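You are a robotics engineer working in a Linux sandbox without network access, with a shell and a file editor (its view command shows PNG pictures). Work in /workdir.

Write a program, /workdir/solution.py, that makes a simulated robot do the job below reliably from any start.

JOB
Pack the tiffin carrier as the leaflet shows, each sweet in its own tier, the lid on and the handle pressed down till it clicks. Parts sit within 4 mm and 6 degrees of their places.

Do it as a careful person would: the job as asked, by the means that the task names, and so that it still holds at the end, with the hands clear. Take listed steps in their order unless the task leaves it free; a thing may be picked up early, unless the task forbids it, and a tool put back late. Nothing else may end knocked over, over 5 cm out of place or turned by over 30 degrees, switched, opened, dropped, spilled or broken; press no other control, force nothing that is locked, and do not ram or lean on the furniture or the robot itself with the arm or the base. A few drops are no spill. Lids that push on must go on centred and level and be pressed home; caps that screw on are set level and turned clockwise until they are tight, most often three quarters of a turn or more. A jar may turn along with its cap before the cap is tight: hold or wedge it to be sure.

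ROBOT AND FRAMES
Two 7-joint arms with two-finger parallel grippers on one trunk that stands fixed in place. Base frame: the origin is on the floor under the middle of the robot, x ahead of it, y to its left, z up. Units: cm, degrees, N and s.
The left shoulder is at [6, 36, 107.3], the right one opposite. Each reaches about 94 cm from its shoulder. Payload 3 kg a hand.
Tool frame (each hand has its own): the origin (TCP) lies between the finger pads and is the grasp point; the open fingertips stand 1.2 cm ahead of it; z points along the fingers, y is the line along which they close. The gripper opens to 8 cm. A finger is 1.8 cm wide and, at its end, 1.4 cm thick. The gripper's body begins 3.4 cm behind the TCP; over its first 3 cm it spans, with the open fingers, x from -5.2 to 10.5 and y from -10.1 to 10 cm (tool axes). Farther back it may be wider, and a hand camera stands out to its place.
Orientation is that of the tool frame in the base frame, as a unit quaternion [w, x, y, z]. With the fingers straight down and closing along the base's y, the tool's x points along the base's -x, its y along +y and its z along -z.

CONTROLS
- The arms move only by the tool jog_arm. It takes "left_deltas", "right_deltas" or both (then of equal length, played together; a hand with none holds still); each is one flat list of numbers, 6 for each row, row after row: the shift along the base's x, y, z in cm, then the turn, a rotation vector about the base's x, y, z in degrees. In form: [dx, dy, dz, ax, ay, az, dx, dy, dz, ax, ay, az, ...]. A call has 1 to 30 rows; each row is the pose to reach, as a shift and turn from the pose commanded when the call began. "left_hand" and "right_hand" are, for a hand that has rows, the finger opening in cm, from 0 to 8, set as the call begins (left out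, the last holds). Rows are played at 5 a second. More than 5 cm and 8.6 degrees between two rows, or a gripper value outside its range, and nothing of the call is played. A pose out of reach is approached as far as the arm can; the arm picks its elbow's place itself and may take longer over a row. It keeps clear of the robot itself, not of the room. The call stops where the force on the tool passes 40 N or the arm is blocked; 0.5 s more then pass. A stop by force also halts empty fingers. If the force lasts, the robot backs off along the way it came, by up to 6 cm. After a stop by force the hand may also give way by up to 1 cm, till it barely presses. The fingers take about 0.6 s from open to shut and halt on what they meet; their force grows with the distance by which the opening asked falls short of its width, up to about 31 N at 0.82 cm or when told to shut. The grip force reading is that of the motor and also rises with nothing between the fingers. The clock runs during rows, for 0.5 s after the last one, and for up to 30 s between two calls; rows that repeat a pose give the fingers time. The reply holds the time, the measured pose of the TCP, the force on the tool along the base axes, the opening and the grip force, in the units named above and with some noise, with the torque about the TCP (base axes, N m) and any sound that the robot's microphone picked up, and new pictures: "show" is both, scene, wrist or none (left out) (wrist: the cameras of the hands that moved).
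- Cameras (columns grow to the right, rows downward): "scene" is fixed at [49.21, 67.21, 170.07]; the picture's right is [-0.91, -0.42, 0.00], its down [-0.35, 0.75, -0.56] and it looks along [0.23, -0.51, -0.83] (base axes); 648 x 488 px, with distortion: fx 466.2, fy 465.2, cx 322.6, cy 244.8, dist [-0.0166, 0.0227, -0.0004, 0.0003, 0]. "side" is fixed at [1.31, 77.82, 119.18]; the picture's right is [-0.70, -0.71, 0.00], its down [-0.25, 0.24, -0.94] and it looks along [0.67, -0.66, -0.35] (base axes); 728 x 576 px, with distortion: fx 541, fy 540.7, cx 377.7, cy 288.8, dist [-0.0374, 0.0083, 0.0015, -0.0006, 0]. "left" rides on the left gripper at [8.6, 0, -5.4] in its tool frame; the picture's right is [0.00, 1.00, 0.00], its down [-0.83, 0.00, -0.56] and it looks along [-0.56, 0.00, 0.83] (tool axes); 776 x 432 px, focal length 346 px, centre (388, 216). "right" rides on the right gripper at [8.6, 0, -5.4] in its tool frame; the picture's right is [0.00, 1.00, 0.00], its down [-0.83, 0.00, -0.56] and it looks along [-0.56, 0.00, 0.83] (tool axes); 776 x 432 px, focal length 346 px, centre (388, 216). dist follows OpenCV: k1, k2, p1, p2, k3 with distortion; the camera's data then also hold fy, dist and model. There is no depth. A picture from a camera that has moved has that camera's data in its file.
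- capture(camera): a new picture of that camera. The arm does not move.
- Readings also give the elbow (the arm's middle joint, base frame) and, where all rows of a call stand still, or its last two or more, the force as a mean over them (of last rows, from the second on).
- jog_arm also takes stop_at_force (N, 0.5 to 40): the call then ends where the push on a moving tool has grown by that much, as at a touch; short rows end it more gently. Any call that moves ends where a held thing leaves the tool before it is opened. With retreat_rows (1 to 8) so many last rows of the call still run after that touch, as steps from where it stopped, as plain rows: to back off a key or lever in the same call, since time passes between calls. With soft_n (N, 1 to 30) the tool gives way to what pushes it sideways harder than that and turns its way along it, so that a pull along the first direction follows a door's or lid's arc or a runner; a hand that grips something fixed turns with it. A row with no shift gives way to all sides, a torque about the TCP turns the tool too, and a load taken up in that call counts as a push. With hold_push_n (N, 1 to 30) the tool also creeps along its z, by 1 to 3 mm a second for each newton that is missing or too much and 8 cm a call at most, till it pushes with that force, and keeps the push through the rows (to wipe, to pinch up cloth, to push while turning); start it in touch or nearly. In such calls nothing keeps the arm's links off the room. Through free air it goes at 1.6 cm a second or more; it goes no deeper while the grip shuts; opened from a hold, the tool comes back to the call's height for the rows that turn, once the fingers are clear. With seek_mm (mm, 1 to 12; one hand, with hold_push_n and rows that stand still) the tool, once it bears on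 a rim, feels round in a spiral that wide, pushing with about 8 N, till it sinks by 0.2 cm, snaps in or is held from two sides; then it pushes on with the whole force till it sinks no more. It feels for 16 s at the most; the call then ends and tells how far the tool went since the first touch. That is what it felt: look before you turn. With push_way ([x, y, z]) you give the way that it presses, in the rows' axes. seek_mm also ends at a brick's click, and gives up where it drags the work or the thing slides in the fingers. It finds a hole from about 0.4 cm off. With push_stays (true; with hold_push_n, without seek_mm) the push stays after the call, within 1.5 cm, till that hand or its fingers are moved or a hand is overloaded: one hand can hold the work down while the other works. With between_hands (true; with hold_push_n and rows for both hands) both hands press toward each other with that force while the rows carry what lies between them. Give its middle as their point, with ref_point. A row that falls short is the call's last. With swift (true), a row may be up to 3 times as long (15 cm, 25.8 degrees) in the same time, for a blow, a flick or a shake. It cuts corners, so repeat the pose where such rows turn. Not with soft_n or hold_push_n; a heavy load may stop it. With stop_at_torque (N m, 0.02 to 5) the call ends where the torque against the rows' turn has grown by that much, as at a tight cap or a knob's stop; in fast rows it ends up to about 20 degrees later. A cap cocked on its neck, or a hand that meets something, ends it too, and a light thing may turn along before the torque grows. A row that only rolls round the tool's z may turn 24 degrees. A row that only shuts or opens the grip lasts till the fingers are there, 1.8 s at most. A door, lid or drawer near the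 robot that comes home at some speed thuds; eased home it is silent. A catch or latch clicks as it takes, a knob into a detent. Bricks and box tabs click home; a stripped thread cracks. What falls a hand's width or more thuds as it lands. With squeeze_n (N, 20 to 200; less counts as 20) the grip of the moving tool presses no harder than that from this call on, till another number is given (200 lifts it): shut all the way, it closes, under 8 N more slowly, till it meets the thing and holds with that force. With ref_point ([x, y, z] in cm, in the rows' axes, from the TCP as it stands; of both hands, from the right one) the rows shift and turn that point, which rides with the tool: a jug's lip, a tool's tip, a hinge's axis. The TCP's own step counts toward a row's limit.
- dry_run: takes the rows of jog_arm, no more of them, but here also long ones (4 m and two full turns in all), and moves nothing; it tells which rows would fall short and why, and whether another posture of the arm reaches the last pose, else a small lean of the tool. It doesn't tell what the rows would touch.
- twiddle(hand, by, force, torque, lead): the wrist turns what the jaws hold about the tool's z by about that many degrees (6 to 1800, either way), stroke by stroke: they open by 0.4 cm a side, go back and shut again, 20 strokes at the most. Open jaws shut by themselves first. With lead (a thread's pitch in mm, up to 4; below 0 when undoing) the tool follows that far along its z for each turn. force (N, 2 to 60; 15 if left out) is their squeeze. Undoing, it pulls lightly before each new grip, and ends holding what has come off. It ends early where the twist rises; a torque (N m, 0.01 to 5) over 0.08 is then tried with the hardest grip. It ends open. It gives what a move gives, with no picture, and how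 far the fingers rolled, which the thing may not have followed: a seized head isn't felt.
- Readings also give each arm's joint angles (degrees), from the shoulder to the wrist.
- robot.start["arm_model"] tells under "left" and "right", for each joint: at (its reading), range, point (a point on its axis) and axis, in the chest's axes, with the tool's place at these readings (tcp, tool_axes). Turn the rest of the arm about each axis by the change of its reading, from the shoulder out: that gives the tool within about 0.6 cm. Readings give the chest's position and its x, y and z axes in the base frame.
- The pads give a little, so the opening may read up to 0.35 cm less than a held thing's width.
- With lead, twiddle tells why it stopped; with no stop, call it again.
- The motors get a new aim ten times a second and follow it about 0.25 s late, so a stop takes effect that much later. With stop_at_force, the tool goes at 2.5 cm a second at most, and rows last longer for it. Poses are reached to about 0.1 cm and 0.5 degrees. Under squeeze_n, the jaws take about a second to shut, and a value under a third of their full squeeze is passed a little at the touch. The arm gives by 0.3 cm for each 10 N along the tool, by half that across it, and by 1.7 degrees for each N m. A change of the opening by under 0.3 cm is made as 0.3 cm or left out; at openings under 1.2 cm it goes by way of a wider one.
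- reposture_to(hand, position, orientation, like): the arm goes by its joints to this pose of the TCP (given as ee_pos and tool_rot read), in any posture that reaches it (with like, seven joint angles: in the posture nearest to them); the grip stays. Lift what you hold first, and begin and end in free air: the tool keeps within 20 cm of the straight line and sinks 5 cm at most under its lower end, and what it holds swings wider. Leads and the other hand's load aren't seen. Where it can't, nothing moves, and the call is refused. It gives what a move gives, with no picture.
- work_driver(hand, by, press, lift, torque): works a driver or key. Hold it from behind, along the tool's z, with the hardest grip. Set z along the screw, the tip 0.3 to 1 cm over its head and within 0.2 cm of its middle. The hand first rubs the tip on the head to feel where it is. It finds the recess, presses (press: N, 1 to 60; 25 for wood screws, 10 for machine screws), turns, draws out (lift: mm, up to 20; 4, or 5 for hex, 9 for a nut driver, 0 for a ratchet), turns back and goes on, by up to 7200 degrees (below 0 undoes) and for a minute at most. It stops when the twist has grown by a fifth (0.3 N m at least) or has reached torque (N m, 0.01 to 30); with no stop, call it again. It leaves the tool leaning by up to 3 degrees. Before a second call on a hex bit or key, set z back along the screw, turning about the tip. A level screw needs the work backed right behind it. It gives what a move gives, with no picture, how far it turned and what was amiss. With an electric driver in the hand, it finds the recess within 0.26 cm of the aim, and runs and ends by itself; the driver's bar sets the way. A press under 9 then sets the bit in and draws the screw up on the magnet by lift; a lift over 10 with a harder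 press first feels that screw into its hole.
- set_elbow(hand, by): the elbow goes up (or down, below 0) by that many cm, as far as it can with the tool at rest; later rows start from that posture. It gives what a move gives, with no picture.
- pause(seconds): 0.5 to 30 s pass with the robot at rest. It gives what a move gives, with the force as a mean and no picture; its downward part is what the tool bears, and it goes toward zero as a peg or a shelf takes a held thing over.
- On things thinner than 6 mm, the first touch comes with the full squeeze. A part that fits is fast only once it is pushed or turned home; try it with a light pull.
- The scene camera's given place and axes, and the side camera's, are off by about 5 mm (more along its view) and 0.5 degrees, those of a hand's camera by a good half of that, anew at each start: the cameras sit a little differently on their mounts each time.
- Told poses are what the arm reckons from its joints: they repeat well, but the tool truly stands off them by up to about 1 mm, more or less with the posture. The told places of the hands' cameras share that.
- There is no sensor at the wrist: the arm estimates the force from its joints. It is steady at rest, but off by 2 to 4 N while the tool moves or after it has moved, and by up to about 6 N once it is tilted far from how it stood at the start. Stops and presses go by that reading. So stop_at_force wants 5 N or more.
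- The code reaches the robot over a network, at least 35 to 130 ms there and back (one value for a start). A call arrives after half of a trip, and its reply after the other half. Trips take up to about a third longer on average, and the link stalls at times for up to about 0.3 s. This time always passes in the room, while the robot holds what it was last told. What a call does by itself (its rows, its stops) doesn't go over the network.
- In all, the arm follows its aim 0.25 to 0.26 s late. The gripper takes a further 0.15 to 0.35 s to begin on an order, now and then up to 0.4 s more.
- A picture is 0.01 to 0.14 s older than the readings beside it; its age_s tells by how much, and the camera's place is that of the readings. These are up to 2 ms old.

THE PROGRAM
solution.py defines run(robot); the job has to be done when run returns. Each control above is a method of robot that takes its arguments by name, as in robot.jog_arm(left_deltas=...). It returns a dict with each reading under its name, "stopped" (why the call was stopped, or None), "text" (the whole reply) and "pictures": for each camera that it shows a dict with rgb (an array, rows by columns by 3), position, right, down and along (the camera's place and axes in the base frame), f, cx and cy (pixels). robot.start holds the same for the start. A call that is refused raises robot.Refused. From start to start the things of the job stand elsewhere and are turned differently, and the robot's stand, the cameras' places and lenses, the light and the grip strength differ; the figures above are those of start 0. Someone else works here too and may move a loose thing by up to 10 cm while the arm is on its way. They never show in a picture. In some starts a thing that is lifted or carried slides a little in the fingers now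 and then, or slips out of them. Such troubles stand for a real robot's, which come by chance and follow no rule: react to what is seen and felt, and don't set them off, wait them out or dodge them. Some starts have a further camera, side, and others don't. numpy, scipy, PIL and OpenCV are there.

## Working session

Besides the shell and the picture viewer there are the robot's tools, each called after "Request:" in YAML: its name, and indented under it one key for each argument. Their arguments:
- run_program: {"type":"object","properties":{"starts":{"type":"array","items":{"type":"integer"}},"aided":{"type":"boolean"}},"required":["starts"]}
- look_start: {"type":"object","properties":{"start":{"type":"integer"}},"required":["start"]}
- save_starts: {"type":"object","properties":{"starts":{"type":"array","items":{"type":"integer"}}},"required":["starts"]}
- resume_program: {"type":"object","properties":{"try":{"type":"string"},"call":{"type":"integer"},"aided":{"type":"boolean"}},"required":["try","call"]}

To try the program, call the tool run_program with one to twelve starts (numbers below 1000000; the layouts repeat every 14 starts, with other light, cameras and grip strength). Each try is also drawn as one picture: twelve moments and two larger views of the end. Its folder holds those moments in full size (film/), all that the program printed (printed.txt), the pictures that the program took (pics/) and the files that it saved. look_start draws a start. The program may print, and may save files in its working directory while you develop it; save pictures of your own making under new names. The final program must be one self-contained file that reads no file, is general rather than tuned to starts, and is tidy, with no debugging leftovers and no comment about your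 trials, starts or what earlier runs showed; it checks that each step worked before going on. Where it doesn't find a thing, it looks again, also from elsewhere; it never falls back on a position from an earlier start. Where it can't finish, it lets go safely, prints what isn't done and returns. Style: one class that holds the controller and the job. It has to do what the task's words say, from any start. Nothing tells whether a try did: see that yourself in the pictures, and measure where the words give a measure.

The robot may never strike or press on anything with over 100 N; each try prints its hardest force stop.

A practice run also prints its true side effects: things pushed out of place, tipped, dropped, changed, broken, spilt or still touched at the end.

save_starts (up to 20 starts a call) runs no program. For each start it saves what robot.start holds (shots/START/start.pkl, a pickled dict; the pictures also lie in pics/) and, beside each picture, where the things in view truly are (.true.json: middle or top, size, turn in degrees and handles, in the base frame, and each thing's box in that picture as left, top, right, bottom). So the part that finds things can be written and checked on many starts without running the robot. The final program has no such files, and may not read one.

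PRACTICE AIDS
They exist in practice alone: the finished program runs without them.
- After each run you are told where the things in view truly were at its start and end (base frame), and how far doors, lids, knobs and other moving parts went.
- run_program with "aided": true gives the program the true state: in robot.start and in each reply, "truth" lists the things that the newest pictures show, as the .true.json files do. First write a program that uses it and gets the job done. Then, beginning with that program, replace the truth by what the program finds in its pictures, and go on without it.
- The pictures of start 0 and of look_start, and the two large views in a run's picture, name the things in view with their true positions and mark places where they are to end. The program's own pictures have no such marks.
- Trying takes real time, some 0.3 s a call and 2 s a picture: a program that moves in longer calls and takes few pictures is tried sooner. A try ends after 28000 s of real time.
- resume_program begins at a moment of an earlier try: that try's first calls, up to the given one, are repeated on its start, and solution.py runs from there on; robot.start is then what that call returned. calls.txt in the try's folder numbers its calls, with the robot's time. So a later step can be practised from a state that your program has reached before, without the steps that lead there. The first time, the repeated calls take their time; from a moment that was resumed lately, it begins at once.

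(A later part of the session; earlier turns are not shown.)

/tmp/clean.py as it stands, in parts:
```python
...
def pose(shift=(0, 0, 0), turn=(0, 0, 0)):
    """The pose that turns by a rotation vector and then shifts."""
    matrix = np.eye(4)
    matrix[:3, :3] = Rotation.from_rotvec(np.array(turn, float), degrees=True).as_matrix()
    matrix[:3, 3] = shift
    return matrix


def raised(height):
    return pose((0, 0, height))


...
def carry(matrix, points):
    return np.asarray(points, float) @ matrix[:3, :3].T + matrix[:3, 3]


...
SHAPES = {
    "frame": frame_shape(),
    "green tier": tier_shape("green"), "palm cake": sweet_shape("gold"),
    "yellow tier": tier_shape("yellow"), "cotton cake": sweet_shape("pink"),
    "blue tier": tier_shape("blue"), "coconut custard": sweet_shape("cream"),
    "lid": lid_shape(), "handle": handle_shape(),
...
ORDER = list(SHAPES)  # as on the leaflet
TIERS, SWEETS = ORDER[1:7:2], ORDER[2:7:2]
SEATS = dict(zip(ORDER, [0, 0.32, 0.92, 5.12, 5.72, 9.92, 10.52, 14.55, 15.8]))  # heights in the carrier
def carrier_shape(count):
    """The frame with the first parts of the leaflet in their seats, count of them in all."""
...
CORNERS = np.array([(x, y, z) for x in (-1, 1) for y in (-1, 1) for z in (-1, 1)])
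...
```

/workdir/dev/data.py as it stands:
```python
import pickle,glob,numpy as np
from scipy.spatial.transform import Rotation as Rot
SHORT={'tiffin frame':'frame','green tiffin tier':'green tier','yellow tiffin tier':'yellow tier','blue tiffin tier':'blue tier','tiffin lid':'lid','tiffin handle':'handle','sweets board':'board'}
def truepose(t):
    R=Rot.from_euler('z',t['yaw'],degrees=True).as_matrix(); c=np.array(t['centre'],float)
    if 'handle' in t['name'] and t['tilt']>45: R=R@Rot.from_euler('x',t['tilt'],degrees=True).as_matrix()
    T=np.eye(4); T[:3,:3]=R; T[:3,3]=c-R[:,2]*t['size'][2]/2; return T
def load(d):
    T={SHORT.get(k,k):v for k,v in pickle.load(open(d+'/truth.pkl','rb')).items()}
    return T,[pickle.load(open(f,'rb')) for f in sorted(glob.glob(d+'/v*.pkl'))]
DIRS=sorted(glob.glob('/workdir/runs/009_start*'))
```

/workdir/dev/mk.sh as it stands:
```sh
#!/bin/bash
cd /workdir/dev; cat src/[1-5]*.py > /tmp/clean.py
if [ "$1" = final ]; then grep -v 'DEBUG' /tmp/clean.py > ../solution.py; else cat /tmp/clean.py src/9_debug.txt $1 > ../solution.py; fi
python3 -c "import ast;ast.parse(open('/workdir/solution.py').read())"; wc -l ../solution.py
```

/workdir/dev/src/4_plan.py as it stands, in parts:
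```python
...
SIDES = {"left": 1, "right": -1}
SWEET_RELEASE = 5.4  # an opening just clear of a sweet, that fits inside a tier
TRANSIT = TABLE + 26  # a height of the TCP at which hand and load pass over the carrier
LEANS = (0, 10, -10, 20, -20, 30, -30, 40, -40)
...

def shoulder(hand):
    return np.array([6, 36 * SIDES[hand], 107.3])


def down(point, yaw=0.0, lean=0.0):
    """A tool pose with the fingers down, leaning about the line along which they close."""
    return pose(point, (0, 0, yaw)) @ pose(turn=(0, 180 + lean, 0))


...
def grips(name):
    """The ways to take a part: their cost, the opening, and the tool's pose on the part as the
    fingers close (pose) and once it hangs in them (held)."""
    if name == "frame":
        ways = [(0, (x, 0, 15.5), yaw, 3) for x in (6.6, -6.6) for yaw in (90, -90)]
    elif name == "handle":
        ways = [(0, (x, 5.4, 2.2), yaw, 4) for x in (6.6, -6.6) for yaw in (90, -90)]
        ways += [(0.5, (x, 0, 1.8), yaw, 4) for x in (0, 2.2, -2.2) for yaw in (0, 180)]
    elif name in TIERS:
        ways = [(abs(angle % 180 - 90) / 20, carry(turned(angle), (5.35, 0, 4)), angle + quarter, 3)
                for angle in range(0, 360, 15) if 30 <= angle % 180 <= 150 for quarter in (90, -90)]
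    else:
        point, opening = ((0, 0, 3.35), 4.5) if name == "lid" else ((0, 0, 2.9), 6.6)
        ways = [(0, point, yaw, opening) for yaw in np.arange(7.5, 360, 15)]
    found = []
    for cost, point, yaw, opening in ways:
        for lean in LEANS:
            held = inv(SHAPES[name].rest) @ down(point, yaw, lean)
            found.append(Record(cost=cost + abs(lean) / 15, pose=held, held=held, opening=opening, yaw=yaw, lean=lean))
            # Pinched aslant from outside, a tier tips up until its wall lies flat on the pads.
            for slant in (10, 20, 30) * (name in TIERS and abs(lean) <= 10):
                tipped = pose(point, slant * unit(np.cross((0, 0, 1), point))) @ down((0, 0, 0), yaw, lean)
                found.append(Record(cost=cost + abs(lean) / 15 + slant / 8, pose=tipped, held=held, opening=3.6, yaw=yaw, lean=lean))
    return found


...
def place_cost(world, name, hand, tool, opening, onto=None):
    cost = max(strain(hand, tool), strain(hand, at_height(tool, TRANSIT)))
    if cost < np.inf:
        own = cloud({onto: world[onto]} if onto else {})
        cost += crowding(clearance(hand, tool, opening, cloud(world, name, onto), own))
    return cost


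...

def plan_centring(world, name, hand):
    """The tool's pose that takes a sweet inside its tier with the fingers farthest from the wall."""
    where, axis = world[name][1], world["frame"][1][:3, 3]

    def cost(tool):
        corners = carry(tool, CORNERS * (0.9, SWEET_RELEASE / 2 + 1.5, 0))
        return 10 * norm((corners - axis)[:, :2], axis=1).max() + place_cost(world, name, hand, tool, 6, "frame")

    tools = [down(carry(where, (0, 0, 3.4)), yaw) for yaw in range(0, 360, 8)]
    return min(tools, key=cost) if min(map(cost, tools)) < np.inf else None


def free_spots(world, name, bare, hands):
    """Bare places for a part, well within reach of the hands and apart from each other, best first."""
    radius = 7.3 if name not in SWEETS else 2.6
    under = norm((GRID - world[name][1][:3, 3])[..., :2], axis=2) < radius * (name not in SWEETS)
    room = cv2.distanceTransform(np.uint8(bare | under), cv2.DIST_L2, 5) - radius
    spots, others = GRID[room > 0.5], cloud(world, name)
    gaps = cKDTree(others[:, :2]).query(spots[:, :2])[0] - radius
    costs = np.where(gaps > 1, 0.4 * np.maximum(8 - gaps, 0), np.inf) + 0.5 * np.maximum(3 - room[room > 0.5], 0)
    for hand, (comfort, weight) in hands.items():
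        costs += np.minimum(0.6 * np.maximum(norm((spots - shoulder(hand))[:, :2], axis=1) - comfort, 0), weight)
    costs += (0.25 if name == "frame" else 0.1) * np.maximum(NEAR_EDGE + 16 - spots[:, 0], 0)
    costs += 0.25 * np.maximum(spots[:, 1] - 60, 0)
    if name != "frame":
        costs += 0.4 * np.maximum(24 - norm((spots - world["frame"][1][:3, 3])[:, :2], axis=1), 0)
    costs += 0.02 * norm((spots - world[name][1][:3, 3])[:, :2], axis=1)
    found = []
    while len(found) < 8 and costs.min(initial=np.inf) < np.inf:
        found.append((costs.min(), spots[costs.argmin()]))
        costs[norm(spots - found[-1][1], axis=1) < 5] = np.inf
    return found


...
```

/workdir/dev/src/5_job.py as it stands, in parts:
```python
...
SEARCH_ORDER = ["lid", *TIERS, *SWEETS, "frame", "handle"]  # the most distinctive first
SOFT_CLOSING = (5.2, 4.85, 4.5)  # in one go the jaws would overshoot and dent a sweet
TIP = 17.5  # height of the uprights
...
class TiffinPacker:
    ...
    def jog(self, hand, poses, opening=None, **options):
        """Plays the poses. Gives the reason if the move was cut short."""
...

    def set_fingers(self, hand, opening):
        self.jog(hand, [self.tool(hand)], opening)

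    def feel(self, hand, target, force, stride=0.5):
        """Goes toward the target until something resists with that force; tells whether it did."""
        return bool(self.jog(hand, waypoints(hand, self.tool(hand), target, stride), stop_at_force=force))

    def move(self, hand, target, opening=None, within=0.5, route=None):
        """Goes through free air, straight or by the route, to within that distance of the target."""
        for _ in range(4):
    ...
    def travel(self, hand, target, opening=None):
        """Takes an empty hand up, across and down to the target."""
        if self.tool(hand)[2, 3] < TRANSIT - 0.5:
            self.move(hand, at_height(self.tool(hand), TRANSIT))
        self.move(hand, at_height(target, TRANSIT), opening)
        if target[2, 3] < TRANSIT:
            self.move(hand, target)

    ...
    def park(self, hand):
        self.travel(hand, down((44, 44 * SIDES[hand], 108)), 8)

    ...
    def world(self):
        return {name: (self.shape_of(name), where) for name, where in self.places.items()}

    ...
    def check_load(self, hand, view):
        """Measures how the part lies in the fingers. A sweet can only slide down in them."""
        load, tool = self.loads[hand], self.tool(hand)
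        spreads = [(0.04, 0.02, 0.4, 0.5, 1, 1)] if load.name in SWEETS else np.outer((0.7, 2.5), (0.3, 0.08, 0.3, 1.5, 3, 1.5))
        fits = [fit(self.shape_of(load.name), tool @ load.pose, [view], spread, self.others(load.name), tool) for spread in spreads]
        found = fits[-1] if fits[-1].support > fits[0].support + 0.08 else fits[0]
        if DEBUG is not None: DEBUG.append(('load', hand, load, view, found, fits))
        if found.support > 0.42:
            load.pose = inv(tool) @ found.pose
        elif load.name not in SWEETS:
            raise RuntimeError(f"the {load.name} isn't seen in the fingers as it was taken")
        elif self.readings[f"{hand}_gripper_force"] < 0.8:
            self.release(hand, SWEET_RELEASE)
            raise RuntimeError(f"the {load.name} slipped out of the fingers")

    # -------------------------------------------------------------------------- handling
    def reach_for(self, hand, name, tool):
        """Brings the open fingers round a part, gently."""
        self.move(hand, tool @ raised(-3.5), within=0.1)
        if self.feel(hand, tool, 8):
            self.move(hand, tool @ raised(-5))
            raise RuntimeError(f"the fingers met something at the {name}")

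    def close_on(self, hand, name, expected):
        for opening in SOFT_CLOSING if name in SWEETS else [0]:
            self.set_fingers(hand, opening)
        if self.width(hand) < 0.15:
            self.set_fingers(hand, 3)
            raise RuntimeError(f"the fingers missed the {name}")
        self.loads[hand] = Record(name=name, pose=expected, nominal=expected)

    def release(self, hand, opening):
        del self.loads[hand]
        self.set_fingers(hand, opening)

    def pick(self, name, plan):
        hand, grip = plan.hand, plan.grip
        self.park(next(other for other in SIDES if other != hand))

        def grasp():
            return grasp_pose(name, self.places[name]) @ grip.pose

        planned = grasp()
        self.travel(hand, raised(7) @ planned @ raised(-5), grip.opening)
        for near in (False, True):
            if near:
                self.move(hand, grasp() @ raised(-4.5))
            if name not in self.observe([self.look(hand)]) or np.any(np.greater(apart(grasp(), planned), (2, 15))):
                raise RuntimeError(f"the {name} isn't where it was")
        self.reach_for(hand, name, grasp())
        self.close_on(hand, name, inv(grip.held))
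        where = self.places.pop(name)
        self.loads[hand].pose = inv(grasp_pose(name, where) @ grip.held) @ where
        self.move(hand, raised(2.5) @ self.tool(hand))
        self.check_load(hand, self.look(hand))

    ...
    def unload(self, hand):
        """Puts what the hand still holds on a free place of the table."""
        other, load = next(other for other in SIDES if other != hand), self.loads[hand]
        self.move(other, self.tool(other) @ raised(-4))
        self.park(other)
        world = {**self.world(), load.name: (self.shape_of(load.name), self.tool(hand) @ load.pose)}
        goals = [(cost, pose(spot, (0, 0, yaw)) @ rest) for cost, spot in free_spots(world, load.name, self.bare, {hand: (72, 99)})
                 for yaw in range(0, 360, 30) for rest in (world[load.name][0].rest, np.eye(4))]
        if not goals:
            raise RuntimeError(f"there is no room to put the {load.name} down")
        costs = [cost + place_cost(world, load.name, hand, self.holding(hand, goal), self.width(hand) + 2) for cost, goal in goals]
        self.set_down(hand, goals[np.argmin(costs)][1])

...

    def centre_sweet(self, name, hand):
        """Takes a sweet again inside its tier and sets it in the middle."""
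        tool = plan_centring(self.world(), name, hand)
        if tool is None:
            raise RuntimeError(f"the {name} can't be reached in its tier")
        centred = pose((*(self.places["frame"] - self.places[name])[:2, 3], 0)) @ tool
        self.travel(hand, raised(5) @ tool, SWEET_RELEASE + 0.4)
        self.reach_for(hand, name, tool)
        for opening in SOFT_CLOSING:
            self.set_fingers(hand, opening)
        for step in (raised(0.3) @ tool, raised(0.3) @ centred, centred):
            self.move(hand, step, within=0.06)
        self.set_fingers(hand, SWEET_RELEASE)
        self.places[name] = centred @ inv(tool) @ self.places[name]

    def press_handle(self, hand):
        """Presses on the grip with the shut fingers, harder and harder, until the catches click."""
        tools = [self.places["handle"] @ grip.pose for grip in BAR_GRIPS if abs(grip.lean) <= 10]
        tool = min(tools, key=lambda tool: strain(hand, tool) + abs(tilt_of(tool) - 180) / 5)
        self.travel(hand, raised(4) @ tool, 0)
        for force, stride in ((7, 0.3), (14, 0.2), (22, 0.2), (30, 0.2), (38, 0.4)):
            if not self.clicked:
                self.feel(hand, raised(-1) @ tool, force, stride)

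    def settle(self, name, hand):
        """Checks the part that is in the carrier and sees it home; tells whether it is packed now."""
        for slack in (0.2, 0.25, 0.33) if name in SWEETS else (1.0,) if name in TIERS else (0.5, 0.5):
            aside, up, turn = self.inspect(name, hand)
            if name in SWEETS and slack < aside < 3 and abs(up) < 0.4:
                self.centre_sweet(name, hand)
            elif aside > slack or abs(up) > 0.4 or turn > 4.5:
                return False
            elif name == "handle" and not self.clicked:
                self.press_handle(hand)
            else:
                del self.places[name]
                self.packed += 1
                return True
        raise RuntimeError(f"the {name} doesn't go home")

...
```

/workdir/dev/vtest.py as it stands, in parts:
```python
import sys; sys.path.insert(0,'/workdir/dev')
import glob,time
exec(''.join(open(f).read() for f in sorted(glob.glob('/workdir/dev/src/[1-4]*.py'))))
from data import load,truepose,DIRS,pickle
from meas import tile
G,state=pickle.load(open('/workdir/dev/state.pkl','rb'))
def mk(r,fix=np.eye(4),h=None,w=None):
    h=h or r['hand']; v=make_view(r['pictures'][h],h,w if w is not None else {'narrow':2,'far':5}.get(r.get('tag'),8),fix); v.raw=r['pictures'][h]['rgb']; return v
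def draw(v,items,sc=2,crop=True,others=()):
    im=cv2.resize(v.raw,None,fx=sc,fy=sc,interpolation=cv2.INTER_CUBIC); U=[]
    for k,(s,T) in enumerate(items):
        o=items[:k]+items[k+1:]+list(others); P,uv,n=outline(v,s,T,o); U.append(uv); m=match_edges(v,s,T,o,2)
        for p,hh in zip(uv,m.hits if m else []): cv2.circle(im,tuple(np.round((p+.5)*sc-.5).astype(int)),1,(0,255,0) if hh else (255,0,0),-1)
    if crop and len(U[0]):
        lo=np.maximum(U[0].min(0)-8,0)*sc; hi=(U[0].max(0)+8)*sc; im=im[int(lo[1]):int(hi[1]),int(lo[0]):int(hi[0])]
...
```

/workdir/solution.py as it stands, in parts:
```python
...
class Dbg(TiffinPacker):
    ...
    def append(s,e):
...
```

```bash
cd /workdir/runs && sed -n 76,96p 017_start7/log.txt | cut -c1-190; grep -h -E "load c[0-9]+ (palm|cotton|coconut)" 016*/log.txt 017*/log.txt | awk '{split($6,a,"/"); if (a[1]<0.56) print}' | cut -c1-170
```

```text
  obs c159 yellow tier err[-0.14  0.03  0.06] yaw-0.1 tilt0.3/0  
  SEAT c159 yellow tier [-0.05 -0.07  0.04] 0.5 err[-0.14  0.03  0.06] yaw-0.1 tilt0.3/0 true [ 0.   -0.1   5.15]
PICK c163 cotton cake left cost 0.9 lean 0 yaw 247.5 slant 0 from [71.49 13.06 72.05] to [71.85 71.01 77.72]
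  obs c167 cotton cake err[-0.1  -0.06  0.15] yaw0.0 tilt2.1/0  
  obs c169 cotton cake err[-0.1  -0.08  0.18] yaw0.0 tilt2.7/0  
   c174 t264 l [71.51, 13.22, 74.98] F [-0.9, -0.3, 0.5] w None 6.59 0.1  
   c175 t265 l [71.5, 13.23, 74.99] F [-0.9, -0.3, 0.2] w 5.2 5.21 0.0  
   c176 t266 l [71.5, 13.22, 74.99] F [-1.0, 0.0, 0.2] w 4.85 4.83 1.0 stopped in row 1 (left hand): the held thing  
   c177 t267 l [71.51, 13.21, 75.01] F [-0.9, 0.0, 0.2] w 4.5 4.26 3.6 stopped in row 1 (left hand): the held thing  
  load c179 cotton cake sup 0.88/0.88 n32 d [ 0.02 -0.    0.27] [ 0.2 -0.5  0. ] err[-0.22 -0.4  -0.13] yaw0.0 tilt2.9/0
  conveyed c179-181 8s
  load c183 cotton cake sup 1.00/1.00 n32 d [ 0.02 -0.01  0.82] [ 0.2 -0.5  0. ] err[ 0.24 -0.38 -0.16] yaw0.0 tilt3.7/1
  obs c183 frame err[-0.1  -0.1   0.05] yaw-0.1 tilt0.0/0  
   c186 t280 l [71.81, 70.97, 87.29] F [-0.8, 0.4, -0.4] w None 4.47 0.0  thud
  load c187 cotton cake sup 0.65/0.65 n40 d [ 0.02 -0.    1.55] [-0.   0.3 -0. ] err[-0.79  2.47  4.1 ] yaw0.0 tilt3.5/0
  obs c187 frame err[-0.06 -0.11  0.05] yaw-0.2 tilt0.0/0  
   c192 t286 l [71.89, 70.94, 83.33] F [0.3, 0.0, 0.7] w None 4.47 0.1  
  lowered [ 0.01 -0.02  0.07]
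   c193 t287 l [71.89, 70.95, 83.3] F [0.3, 0.3, 0.6] w 5.4 5.38 0.0  
   c195 t290 l [71.89, 70.96, 100.01] F [-0.7, -0.8, -0.6] w 8.0 7.98 0.0  
  obs c196 cotton cake err[-0.1   0.06  0.25] yaw0.0 tilt0.7/0 MOVED ['cotton cake 2.5'] 
  load c87 palm cake sup 0.39/0.39 n46 d [0.01 0.   0.07] [-0.1 -0.8 -0. ] err[ 0.04  0.   -0.08] yaw0.0 tilt0.9/0
  load c91 palm cake sup 0.48/0.48 n46 d [0.01 0.   0.08] [-0.1 -0.7 -0. ] err[ 0.07  0.06 -0.06] yaw0.0 tilt0.7/0
  load c94 palm cake sup 0.41/0.41 n46 d [ 0. -0.  0.] [-0.  -0.5 -0. ] err[ 0.09  0.07 -0.14] yaw0.0 tilt1.2/0
  load c252 coconut custard sup 0.54/0.54 n46 d [0.01 0.01 0.06] [-0.1 -0.   0. ] err[-0.02  0.17 -0.13] yaw0.0 tilt1.0/0
  load c91 palm cake sup 0.40/0.40 n47 d [ 0.01 -0.   -0.14] [ 0.  -0.9 -0. ] err[-0.03 -0.24  0.37] yaw0.0 tilt9.0/14
  load c93 palm cake sup 0.52/0.52 n46 d [ 0.01 -0.01 -0.08] [ 0.  -1.1 -0. ] err[ 0.   -0.21  0.31] yaw0.0 tilt9.2/14
  load c115 palm cake sup 0.55/0.55 n47 d [ 0.02  0.   -0.06] [-0.1 -1.5 -0. ] err[ 0.1  -0.05  0.17] yaw0.0 tilt1.5/0
  load c223 coconut custard sup 0.04/0.04 n46 d [ 0.   -0.    0.39] [ 0.  -0.1  0. ] err[0.77 0.38 1.95] yaw0.0 tilt14.6/16
  load c242 coconut custard sup 0.33/0.33 n48 d [ 0. -0. -0.] [ 0.  -0.8  0. ] err[-0.07 -0.08 -0.  ] yaw0.0 tilt9.0/13
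  load c224 coconut custard sup 0.42/0.42 n50 d [0.   0.   0.01] [-0.   0.3  0. ] err[-0.07  0.06  2.42] yaw0.0 tilt0.4/0
  load c244 coconut custard sup 0.36/0.36 n50 d [ 0.   -0.    0.13] [0.  0.2 0. ] err[-0.07  0.04  2.38] yaw0.0 tilt0.3/0
  load c89 palm cake sup 0.49/0.49 n45 d [ 0.02 -0.    0.02] [-0.  -1.4 -0. ] err[-0.12 -0.16  0.31] yaw0.0 tilt9.6/13
  load c251 coconut custard sup 0.26/0.26 n47 d [-0.   -0.   -0.75] [ 0.  -0.2 -0. ] err[-2.59  4.8   3.07] yaw0.0 tilt0.4/0
  load c281 coconut custard sup 0.27/0.27 n48 d [ 0.   -0.   -0.06] [-0.  -0.1  0. ] err[ 0.1  -2.15  2.55] yaw0.0 tilt0.5/0
  load c101 palm cake sup 0.52/0.52 n46 d [-0.   -0.01  0.09] [ 0.2  0.5 -0. ] err[-0.13 -0.1   2.43] yaw0.0 tilt0.3/0
  load c105 palm cake sup 0.33/0.33 n46 d [-0.   -0.   -0.76] [-0. -0.  0.] err[ 7.17 40.64 20.82] yaw0.0 tilt0.2/0
  load c126 palm cake sup 0.49/0.49 n47 d [ 0.01 -0.01 -0.2 ] [ 0.1 -1.3  0. ] err[0.18 0.03 0.01] yaw0.0 tilt1.2/0
  load c264 coconut custard sup 0.30/0.30 n46 d [ 0.   -0.    0.23] [ 0.   0.1 -0. ] err[-0.32 -0.02 -0.31] yaw0.0 tilt0.8/20
  load c65 palm cake sup 0.46/0.46 n50 d [-0.    0.   -0.01] [ 0.  -0.6  0.1] err[-0.14  0.1  -0.  ] yaw0.0 tilt10.3/13
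  load c88 palm cake sup 0.52/0.52 n48 d [0.02 0.   0.01] [-0.  -1.7 -0. ] err[-0.11 -0.06  0.04] yaw0.0 tilt1.5/0
  load c92 palm cake sup 0.50/0.50 n48 d [0.01 0.01 0.07] [ 0.  -0.7  0. ] err[ 0.09  0.05 -0.03] yaw0.0 tilt2.3/1
  load c163 cotton cake sup 0.25/0.25 n32 d [0.01 0.   0.9 ] [-0.   0.2  0. ] err[14.07 11.16 19.09] yaw0.0 tilt1.9/0
  load c183 cotton cake sup 0.38/0.38 n24 d [-0.01  0.   -0.66] [-0.   0.2  0. ] err[-0.06  0.06  3.46] yaw0.0 tilt1.5/0
  load c85 palm cake sup 0.33/0.33 n46 d [ 0.    0.   -0.56] [ 0.  -0.1 -0. ] err[0.07 0.03 3.  ] yaw0.0 tilt0.3/0
  load c108 palm cake sup 0.35/0.35 n48 d [ 0.    0.   -0.02] [ 0.1  0.2 -0. ] err[-0.03  0.12 -0.16] yaw0.0 tilt1.8/1
  load c114 palm cake sup 0.34/0.34 n47 d [ 0.01  0.01 -0.12] [-0.  -0.7  0. ] err[ 0.03  0.15 -0.01] yaw0.0 tilt0.9/0
  load c279 coconut custard sup 0.33/0.33 n48 d [0.01 0.01 0.03] [-0.1 -0.2 -0. ] err[-0.    0.01 -0.14] yaw0.0 tilt0.7/0
  load c283 coconut custard sup 0.46/0.46 n48 d [0.01 0.01 0.  ] [-0.2 -0.3 -0. ] err[-0.05  0.08 -0.05] yaw0.0 tilt0.7/0
  load c81 palm cake sup 0.46/0.46 n48 d [ 0.01 -0.    0.06] [ 0.  -0.6  0. ] err[-0.02 -0.37  0.41] yaw0.0 tilt6.7/14
  load c86 palm cake sup 0.26/0.26 n46 d [ 0.01 -0.    0.69] [ 0.   0.2 -0. ] err[-0.19  0.2   1.89] yaw0.0 tilt0.4/0
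  load c105 palm cake sup 0.21/0.21 n48 d [ 0.   -0.    0.05] [ 0.1  0.4 -0. ] err[-0.01  0.09  2.28] yaw0.0 tilt0.7/0
  load c86 palm cake sup 0.54/0.54 n48 d [ 0.01 -0.   -0.15] [-0.1 -1.4 -0. ] err[-0.03 -0.02  0.28] yaw0.0 tilt0.9/0
  load c241 coconut custard sup 0.33/0.33 n48 d [-0.    0.    0.26] [-0.   0.2  0. ] err[0.14 0.01 2.26] yaw0.0 tilt0.4/0
```

```bash
cd /workdir/dev && python3 - <<'EOF'
import re
p='src/4_plan.py'; s=open(p).read()
a=s.index('def plan_centring'); b=s.index('def free_spots')
s=s[:a]+'''def plan_centring(world, name):
    """The hand, its pose and its opening to take a sweet inside its tier, and the shift toward the middle."""
    where, axis = world[name][1], world["frame"][1][:3, 3]
    inward, ways = (axis - where[:3, 3]) * (1, 1, 0), []
    for yaw, lean, aside, (narrow, opening) in product(range(0, 360, 8), LEANS[:5], (0, 0.7, -0.7), enumerate((5.8, SWEET_RELEASE))):
        tool = down(carry(where, (0, 0, 3.2)), yaw, lean) @ pose((aside, 0, 0))
        corners = carry(tool, CORNERS * (0.9, opening / 2 + 1.5, 1.2))
        extent = norm((corners - axis)[:, :2], axis=1).max()
        if extent < 5.3:
            ways.append((15 * max(extent - 4.8, 0) + 2 * abs(aside) + abs(lean) / 10 + narrow, tool, opening))
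    best = Record(cost=np.inf)
    for (cost, tool, opening), hand in product(sorted(ways, key=lambda way: way[0]), SIDES):
        if cost < best.cost:
            cost += place_cost(world, name, hand, tool, opening, "frame")
        for extra, share in ((0, 1), (3, 0.5)):
            if cost + extra < best.cost:
                total = cost + extra + place_cost(world, name, hand, pose(share * inward) @ tool, opening, "frame")
                if total < best.cost:
                    best = Record(cost=total, hand=hand, tool=tool, opening=opening, shift=pose(share * inward))
    return best if best.cost < np.inf else None


'''+s[b:]
s=s.replace('((0, 0, 2.9), 6.6)','((0, 0, 2.55), 6.6)').replace('SWEET_RELEASE = 5.4','SWEET_RELEASE = 5.3')
open(p,'w').write(s)

p='src/5_job.py'; s=open(p).read()
s=s.replace('''    def set_fingers(self, hand, opening):
        self.jog(hand, [self.tool(hand)], opening)
''','''    def set_fingers(self, hand, opening):
        self.jog(hand, [self.tool(hand)], opening)

    def close_softly(self, hand):
        """Closes on a sweet in small, slow steps; in one go the jaws would overshoot and dent it."""
        for opening in SOFT_CLOSING:
            self.jog(hand, [self.tool(hand)] * 5, opening)
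        self.readings = self.robot.pause(seconds=1)
''')
s=s.replace("SOFT_CLOSING = (5.2, 4.85, 4.5)  # in one go the jaws would overshoot and dent a sweet","SOFT_CLOSING = (5.2, 4.85, 4.5)  # the last opening holds a sweet with 2 to 3 N")
s=s.replace('''        for opening in SOFT_CLOSING if name in SWEETS else [0]:
            self.set_fingers(hand, opening)
        if self.width''','''        if name in SWEETS:
            self.close_softly(hand)
        else:
            self.set_fingers(hand, 0)
        if self.width''')
s=s.replace('''        if found.support > 0.42:
            load.pose = inv(tool) @ found.pose
        elif load.name not in SWEETS:
            raise RuntimeError(f"the {load.name} isn't seen in the fingers as it was taken")
        elif self.readings[f"{hand}_gripper_force"] < 0.8:
            self.release(hand, SWEET_RELEASE)
            raise RuntimeError(f"the {load.name} slipped out of the fingers")
''','''        if load.name in SWEETS and self.readings[f"{hand}_gripper_force"] < 0.6 and found.support < 0.7:
            self.release(hand, SWEET_RELEASE)
            raise RuntimeError(f"the {load.name} slipped out of the fingers")
        if found.support > 0.42:
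            load.pose = inv(tool) @ found.pose
        elif load.name not in SWEETS:
            raise RuntimeError(f"the {load.name} isn't seen in the fingers as it was taken")
''')
a=s.index('    def centre_sweet'); b=s.index('    def press_handle')
s=s[:a]+'''    def centre_sweet(self, name):
        """Takes a sweet again inside its tier and sets it toward the middle. Gives the hand that did it."""
        plan = plan_centring(self.world(), name)
        if not plan:
            raise RuntimeError(f"the {name} can't be reached in its tier")
        hand, tool = plan.hand, plan.tool
        self.park(other_than(hand))
        self.travel(hand, raised(4) @ tool, plan.opening)
        self.reach_for(hand, name, tool)
        self.close_softly(hand)
        for step in (raised(0.3), raised(0.3) @ plan.shift, plan.shift):
            self.move(hand, step @ tool, within=0.06)
        self.set_fingers(hand, SWEET_RELEASE)
        self.places[name] = plan.shift @ self.places[name]
        return hand

'''+s[b:]
s=s.replace("self.centre_sweet(name, hand)","hand = self.centre_sweet(name)")
s=s.replace("for slack in (0.2, 0.25, 0.33) if name in SWEETS","for slack in (0.2, 0.25, 0.3, 0.33) if name in SWEETS")
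s=s.replace("self.park(next(other for other in SIDES if other != hand))","self.park(other_than(hand))")
s=s.replace("other, load = next(other for other in SIDES if other != hand), self.loads[hand]","other, load = other_than(hand), self.loads[hand]")
open(p,'w').write(s)
p='src/4_plan.py'; s=open(p).read()
s=s.replace('''def shoulder(hand):''','''def other_than(hand):
    return "right" if hand == "left" else "left"


def shoulder(hand):''')
open(p,'w').write(s)
EOF
cat > t8.py <<'EOF'
from vtest import *
import itertools
for site,yaw in (((71.9,71),90),((75,30),60),((70,10),120),((80,45),0)):
  for name in SWEETS:
    k=ORDER.index(name); F=pose((*site,72),(0,0,yaw)); out=[]
    for r,a in itertools.product((0.4,1.5,2.7),range(0,360,45)):
        W={'frame':(carrier_shape(k),F),name:(SHAPES[name],F@pose((r*np.cos(np.radians(a)),r*np.sin(np.radians(a)),SEATS[name])))}
        t=time.time(); p=plan_centring(W,name)
        out.append('--' if not p else '%s%d%s'%(p.hand[0],p.cost,'h' if norm(p.shift[:3,3])<r*0.7 else ''))
    print(site,name[:4],' '.join(out),'%.1fs'%(time.time()-t),flush=True)
EOF
export OMP_NUM_THREADS=1; (python3 t5.py 0 > /tmp/a.txt; python3 t5.py 1 >> /tmp/a.txt) & python3 t8.py; wait; cat /tmp/a.txt
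```

```text
(71.9, 71) palm l2 l3 l3 l2 l2 l3 l3 l2 l11 -- -- l5 l11 -- -- l5 -- -- -- -- -- -- -- -- 0.1s
(71.9, 71) cott l1 l1 l2 l2 l2 l1 l2 l2 l11 l5 -- l5 l11 l5 -- l5 -- -- -- -- -- -- -- -- 0.1s
(71.9, 71) coco l1 l1 l2 l1 l1 l1 l2 l1 l7 l4 -- l4 l7 l4 -- l4 l16h -- -- -- l16h -- -- -- 0.1s
(75, 30) palm l1 l3 l2 l2 l1 l2 l2 l2 l11 -- -- l5 l11 -- -- l5 -- -- -- -- -- -- -- -- 0.1s
(75, 30) cott l1 l2 l2 l2 l1 l2 l2 l2 l10 l4 -- l5 l10 l4 -- l5 -- -- -- -- -- -- -- -- 0.1s
(75, 30) coco l1 l1 l2 l1 l1 l1 l2 l1 l6 l4 -- l5 l8 l4 -- l4 l15h -- -- -- -- -- -- -- 0.1s
(70, 10) palm l1 l2 l2 l1 l1 l2 l2 l1 l11 r10h -- l5 l11 r13h -- l5 -- -- -- -- -- -- -- -- 0.1s
(70, 10) cott l1 l1 l2 l1 l1 l1 l2 l1 l11 l5 -- l5 l11 l5 -- l5 -- -- -- -- -- -- -- -- 0.1s
(70, 10) coco l1 l1 l2 l1 l1 l1 l2 l1 l7 l5 -- l5 l9 l5 -- l5 -- -- -- -- -- -- -- -- 0.1s
(80, 45) palm l2 l3 l3 l2 l2 l3 l3 l2 l10 -- -- l5 l11 -- -- l4 -- -- -- -- -- -- -- -- 0.1s
(80, 45) cott l2 l2 l3 l2 l2 l2 l3 l2 l10 l4 -- l4 l10 l4 -- l4 -- -- -- -- -- -- -- -- 0.1s
(80, 45) coco l1 l1 l2 l1 l1 l1 l2 l1 l9 l4 -- l4 l7 l4 -- l4 -- -- -- -- l15h -- -- -- 0.1s
0 [0/5] Fl(71,3,89)l0 gre l2[17/30] pal r1[15/26] yel l1[19/19] cot l1[16/17] blu r3l-10[16/16] coc r1[14/20] lid l0[14/27] han r4l10[3/14][20/26][ 66. -28.  80.] 1/2s
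2 Fstay gre l1[16/21] pal [0/7]Sr(60,-13)>l2[17/28] yel l0[12/15] cot l2[14/16] blu l4l-20[15/17] coc l2[13/25] lid l0[13/24] han r6l-10[5/16][20/41][ 73. -20.  84.] 4/6s
4 [0/18] Fl(62,16,89)l0 gre l1[12/28] pal r1[18/31] yel l0[17/25] cot l1[15/19] blu r2[17/23] coc r1[15/28] lid l0[14/24] han r3l10[3/21][17/26][ 73. -12.  80.] 1/2s
6 [16/28] Fl(66,64,89)l0 gre l2[16/24] pal l2[12/46] yel l0[15/22] cot l1[16/30] blu l5l10[16/48 SP-0.7] coc l1[16/34] lid l0[14/14] han r4l10[5/30][16/41][ 73. -12.  80.] 5/7s
8 [0/19] Fl(75,24,89)l0 gre l1[16/16] pal l1[20/30] yel l0[13/14] cot l1[16/20] blu l2[14/19] coc [0/18]Sr(58,9)>l1[15/18] lid l0[14/24] han r4l10[3/18][19/26][ 73. -12.  80.] 4/5s
10 [0/11] Fl(64,14,89)l0 gre l1[19/25] pal r1[14/27] yel l0[14/14] cot l1[12/15] blu r2[14/21] coc r1[17/28] lid l0[15/25] han [0/16]Sr(73,-39)>r3l10[4/18][20/25][ 73. -12.  80.] 4/6s
12 Fstay gre l5l10[14/25] pal [0/16]Sr(58,-3)>l3[20/21] yel l0[16/19] cot l1[14/20] blu r8l20[14/25] coc [0/11]Sr(70,3)>l1[14/18] lid l0[13/18] han [0/10]Sr(77,-27)>r4l10[5/31][19/33][ 73. -12.  80.] 6/8s
1 [0/4] Fl(68,8,89)l0 gre l1[18/28] pal r1[15/26] yel l0[15/24] cot l1[15/18] blu r3l-10[14/16] coc l1[15/16] lid l0[14/26] han r4[5/14][24/24][ 73. -20.  84.] 1/2s
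3 [0/5] Fl(76,7,89)l0 gre l3l10[15/20] pal [10/35]Sl(77,43)>l1[16/27] yel l0[15/20] cot l1[13/14] blu r1[16/16] coc l1[12/16] lid l2l-20[15/28] han r4l10[3/12][18/25][ 66. -28.  80.] 5/7s
5 [9/25] Fl(67,61,89)l0 gre l1[17/22] pal l1[18/34] yel l0[15/24] cot l1[19/43] blu l4l-10[15/37] coc [0/21]Sr(65,7)>l1[20/36] lid l4l30[24/33] han r3l10[4/16][16/41][ 73. -12.  80.] 5/7s
7 [9/15] Fl(72,42,89)l0 gre l2[16/17] pal l1[17/25] yel l0[13/14] cot l1[16/23] blu l5l-10[14/29 SP-1.2] coc l1[15/30] lid l1l-10[13/14] han r6l10[5/31][15/31][ 73. -12.  80.] 4/6s
9 [0/12] Fl(75,7,89)l0 gre l3[15/25] pal l3[11/12] yel l0[13/14] cot l2[17/19] blu r4l10[21/22] coc l1[14/16] lid l0[14/25] han r4l10[3/15][18/25][ 66. -28.  80.] 5/7s
11 [13/19] Fl(64,48,89)l0 gre l3[15/24] pal l1[18/30] yel l0[21/22] cot l1[18/26] blu l5l-20[14/39] coc l3[14/28] lid l0[13/13] han r3l10[3/18][15/33][ 73. -12.  80.] 6/7s
13 Fstay gre l1[14/15] pal [4/37]Sl(78,40)>l1[12/26] yel l0[12/18] cot l1[15/16] blu l2[14/16] coc l1[13/14] lid l1l-10[13/26] han r4l-10[5/16][18/22][ 73. -20.  84.] 4/6s
```

```bash
cd /workdir/dev && ./mk.sh
```

```text
1382 ../solution.py
```

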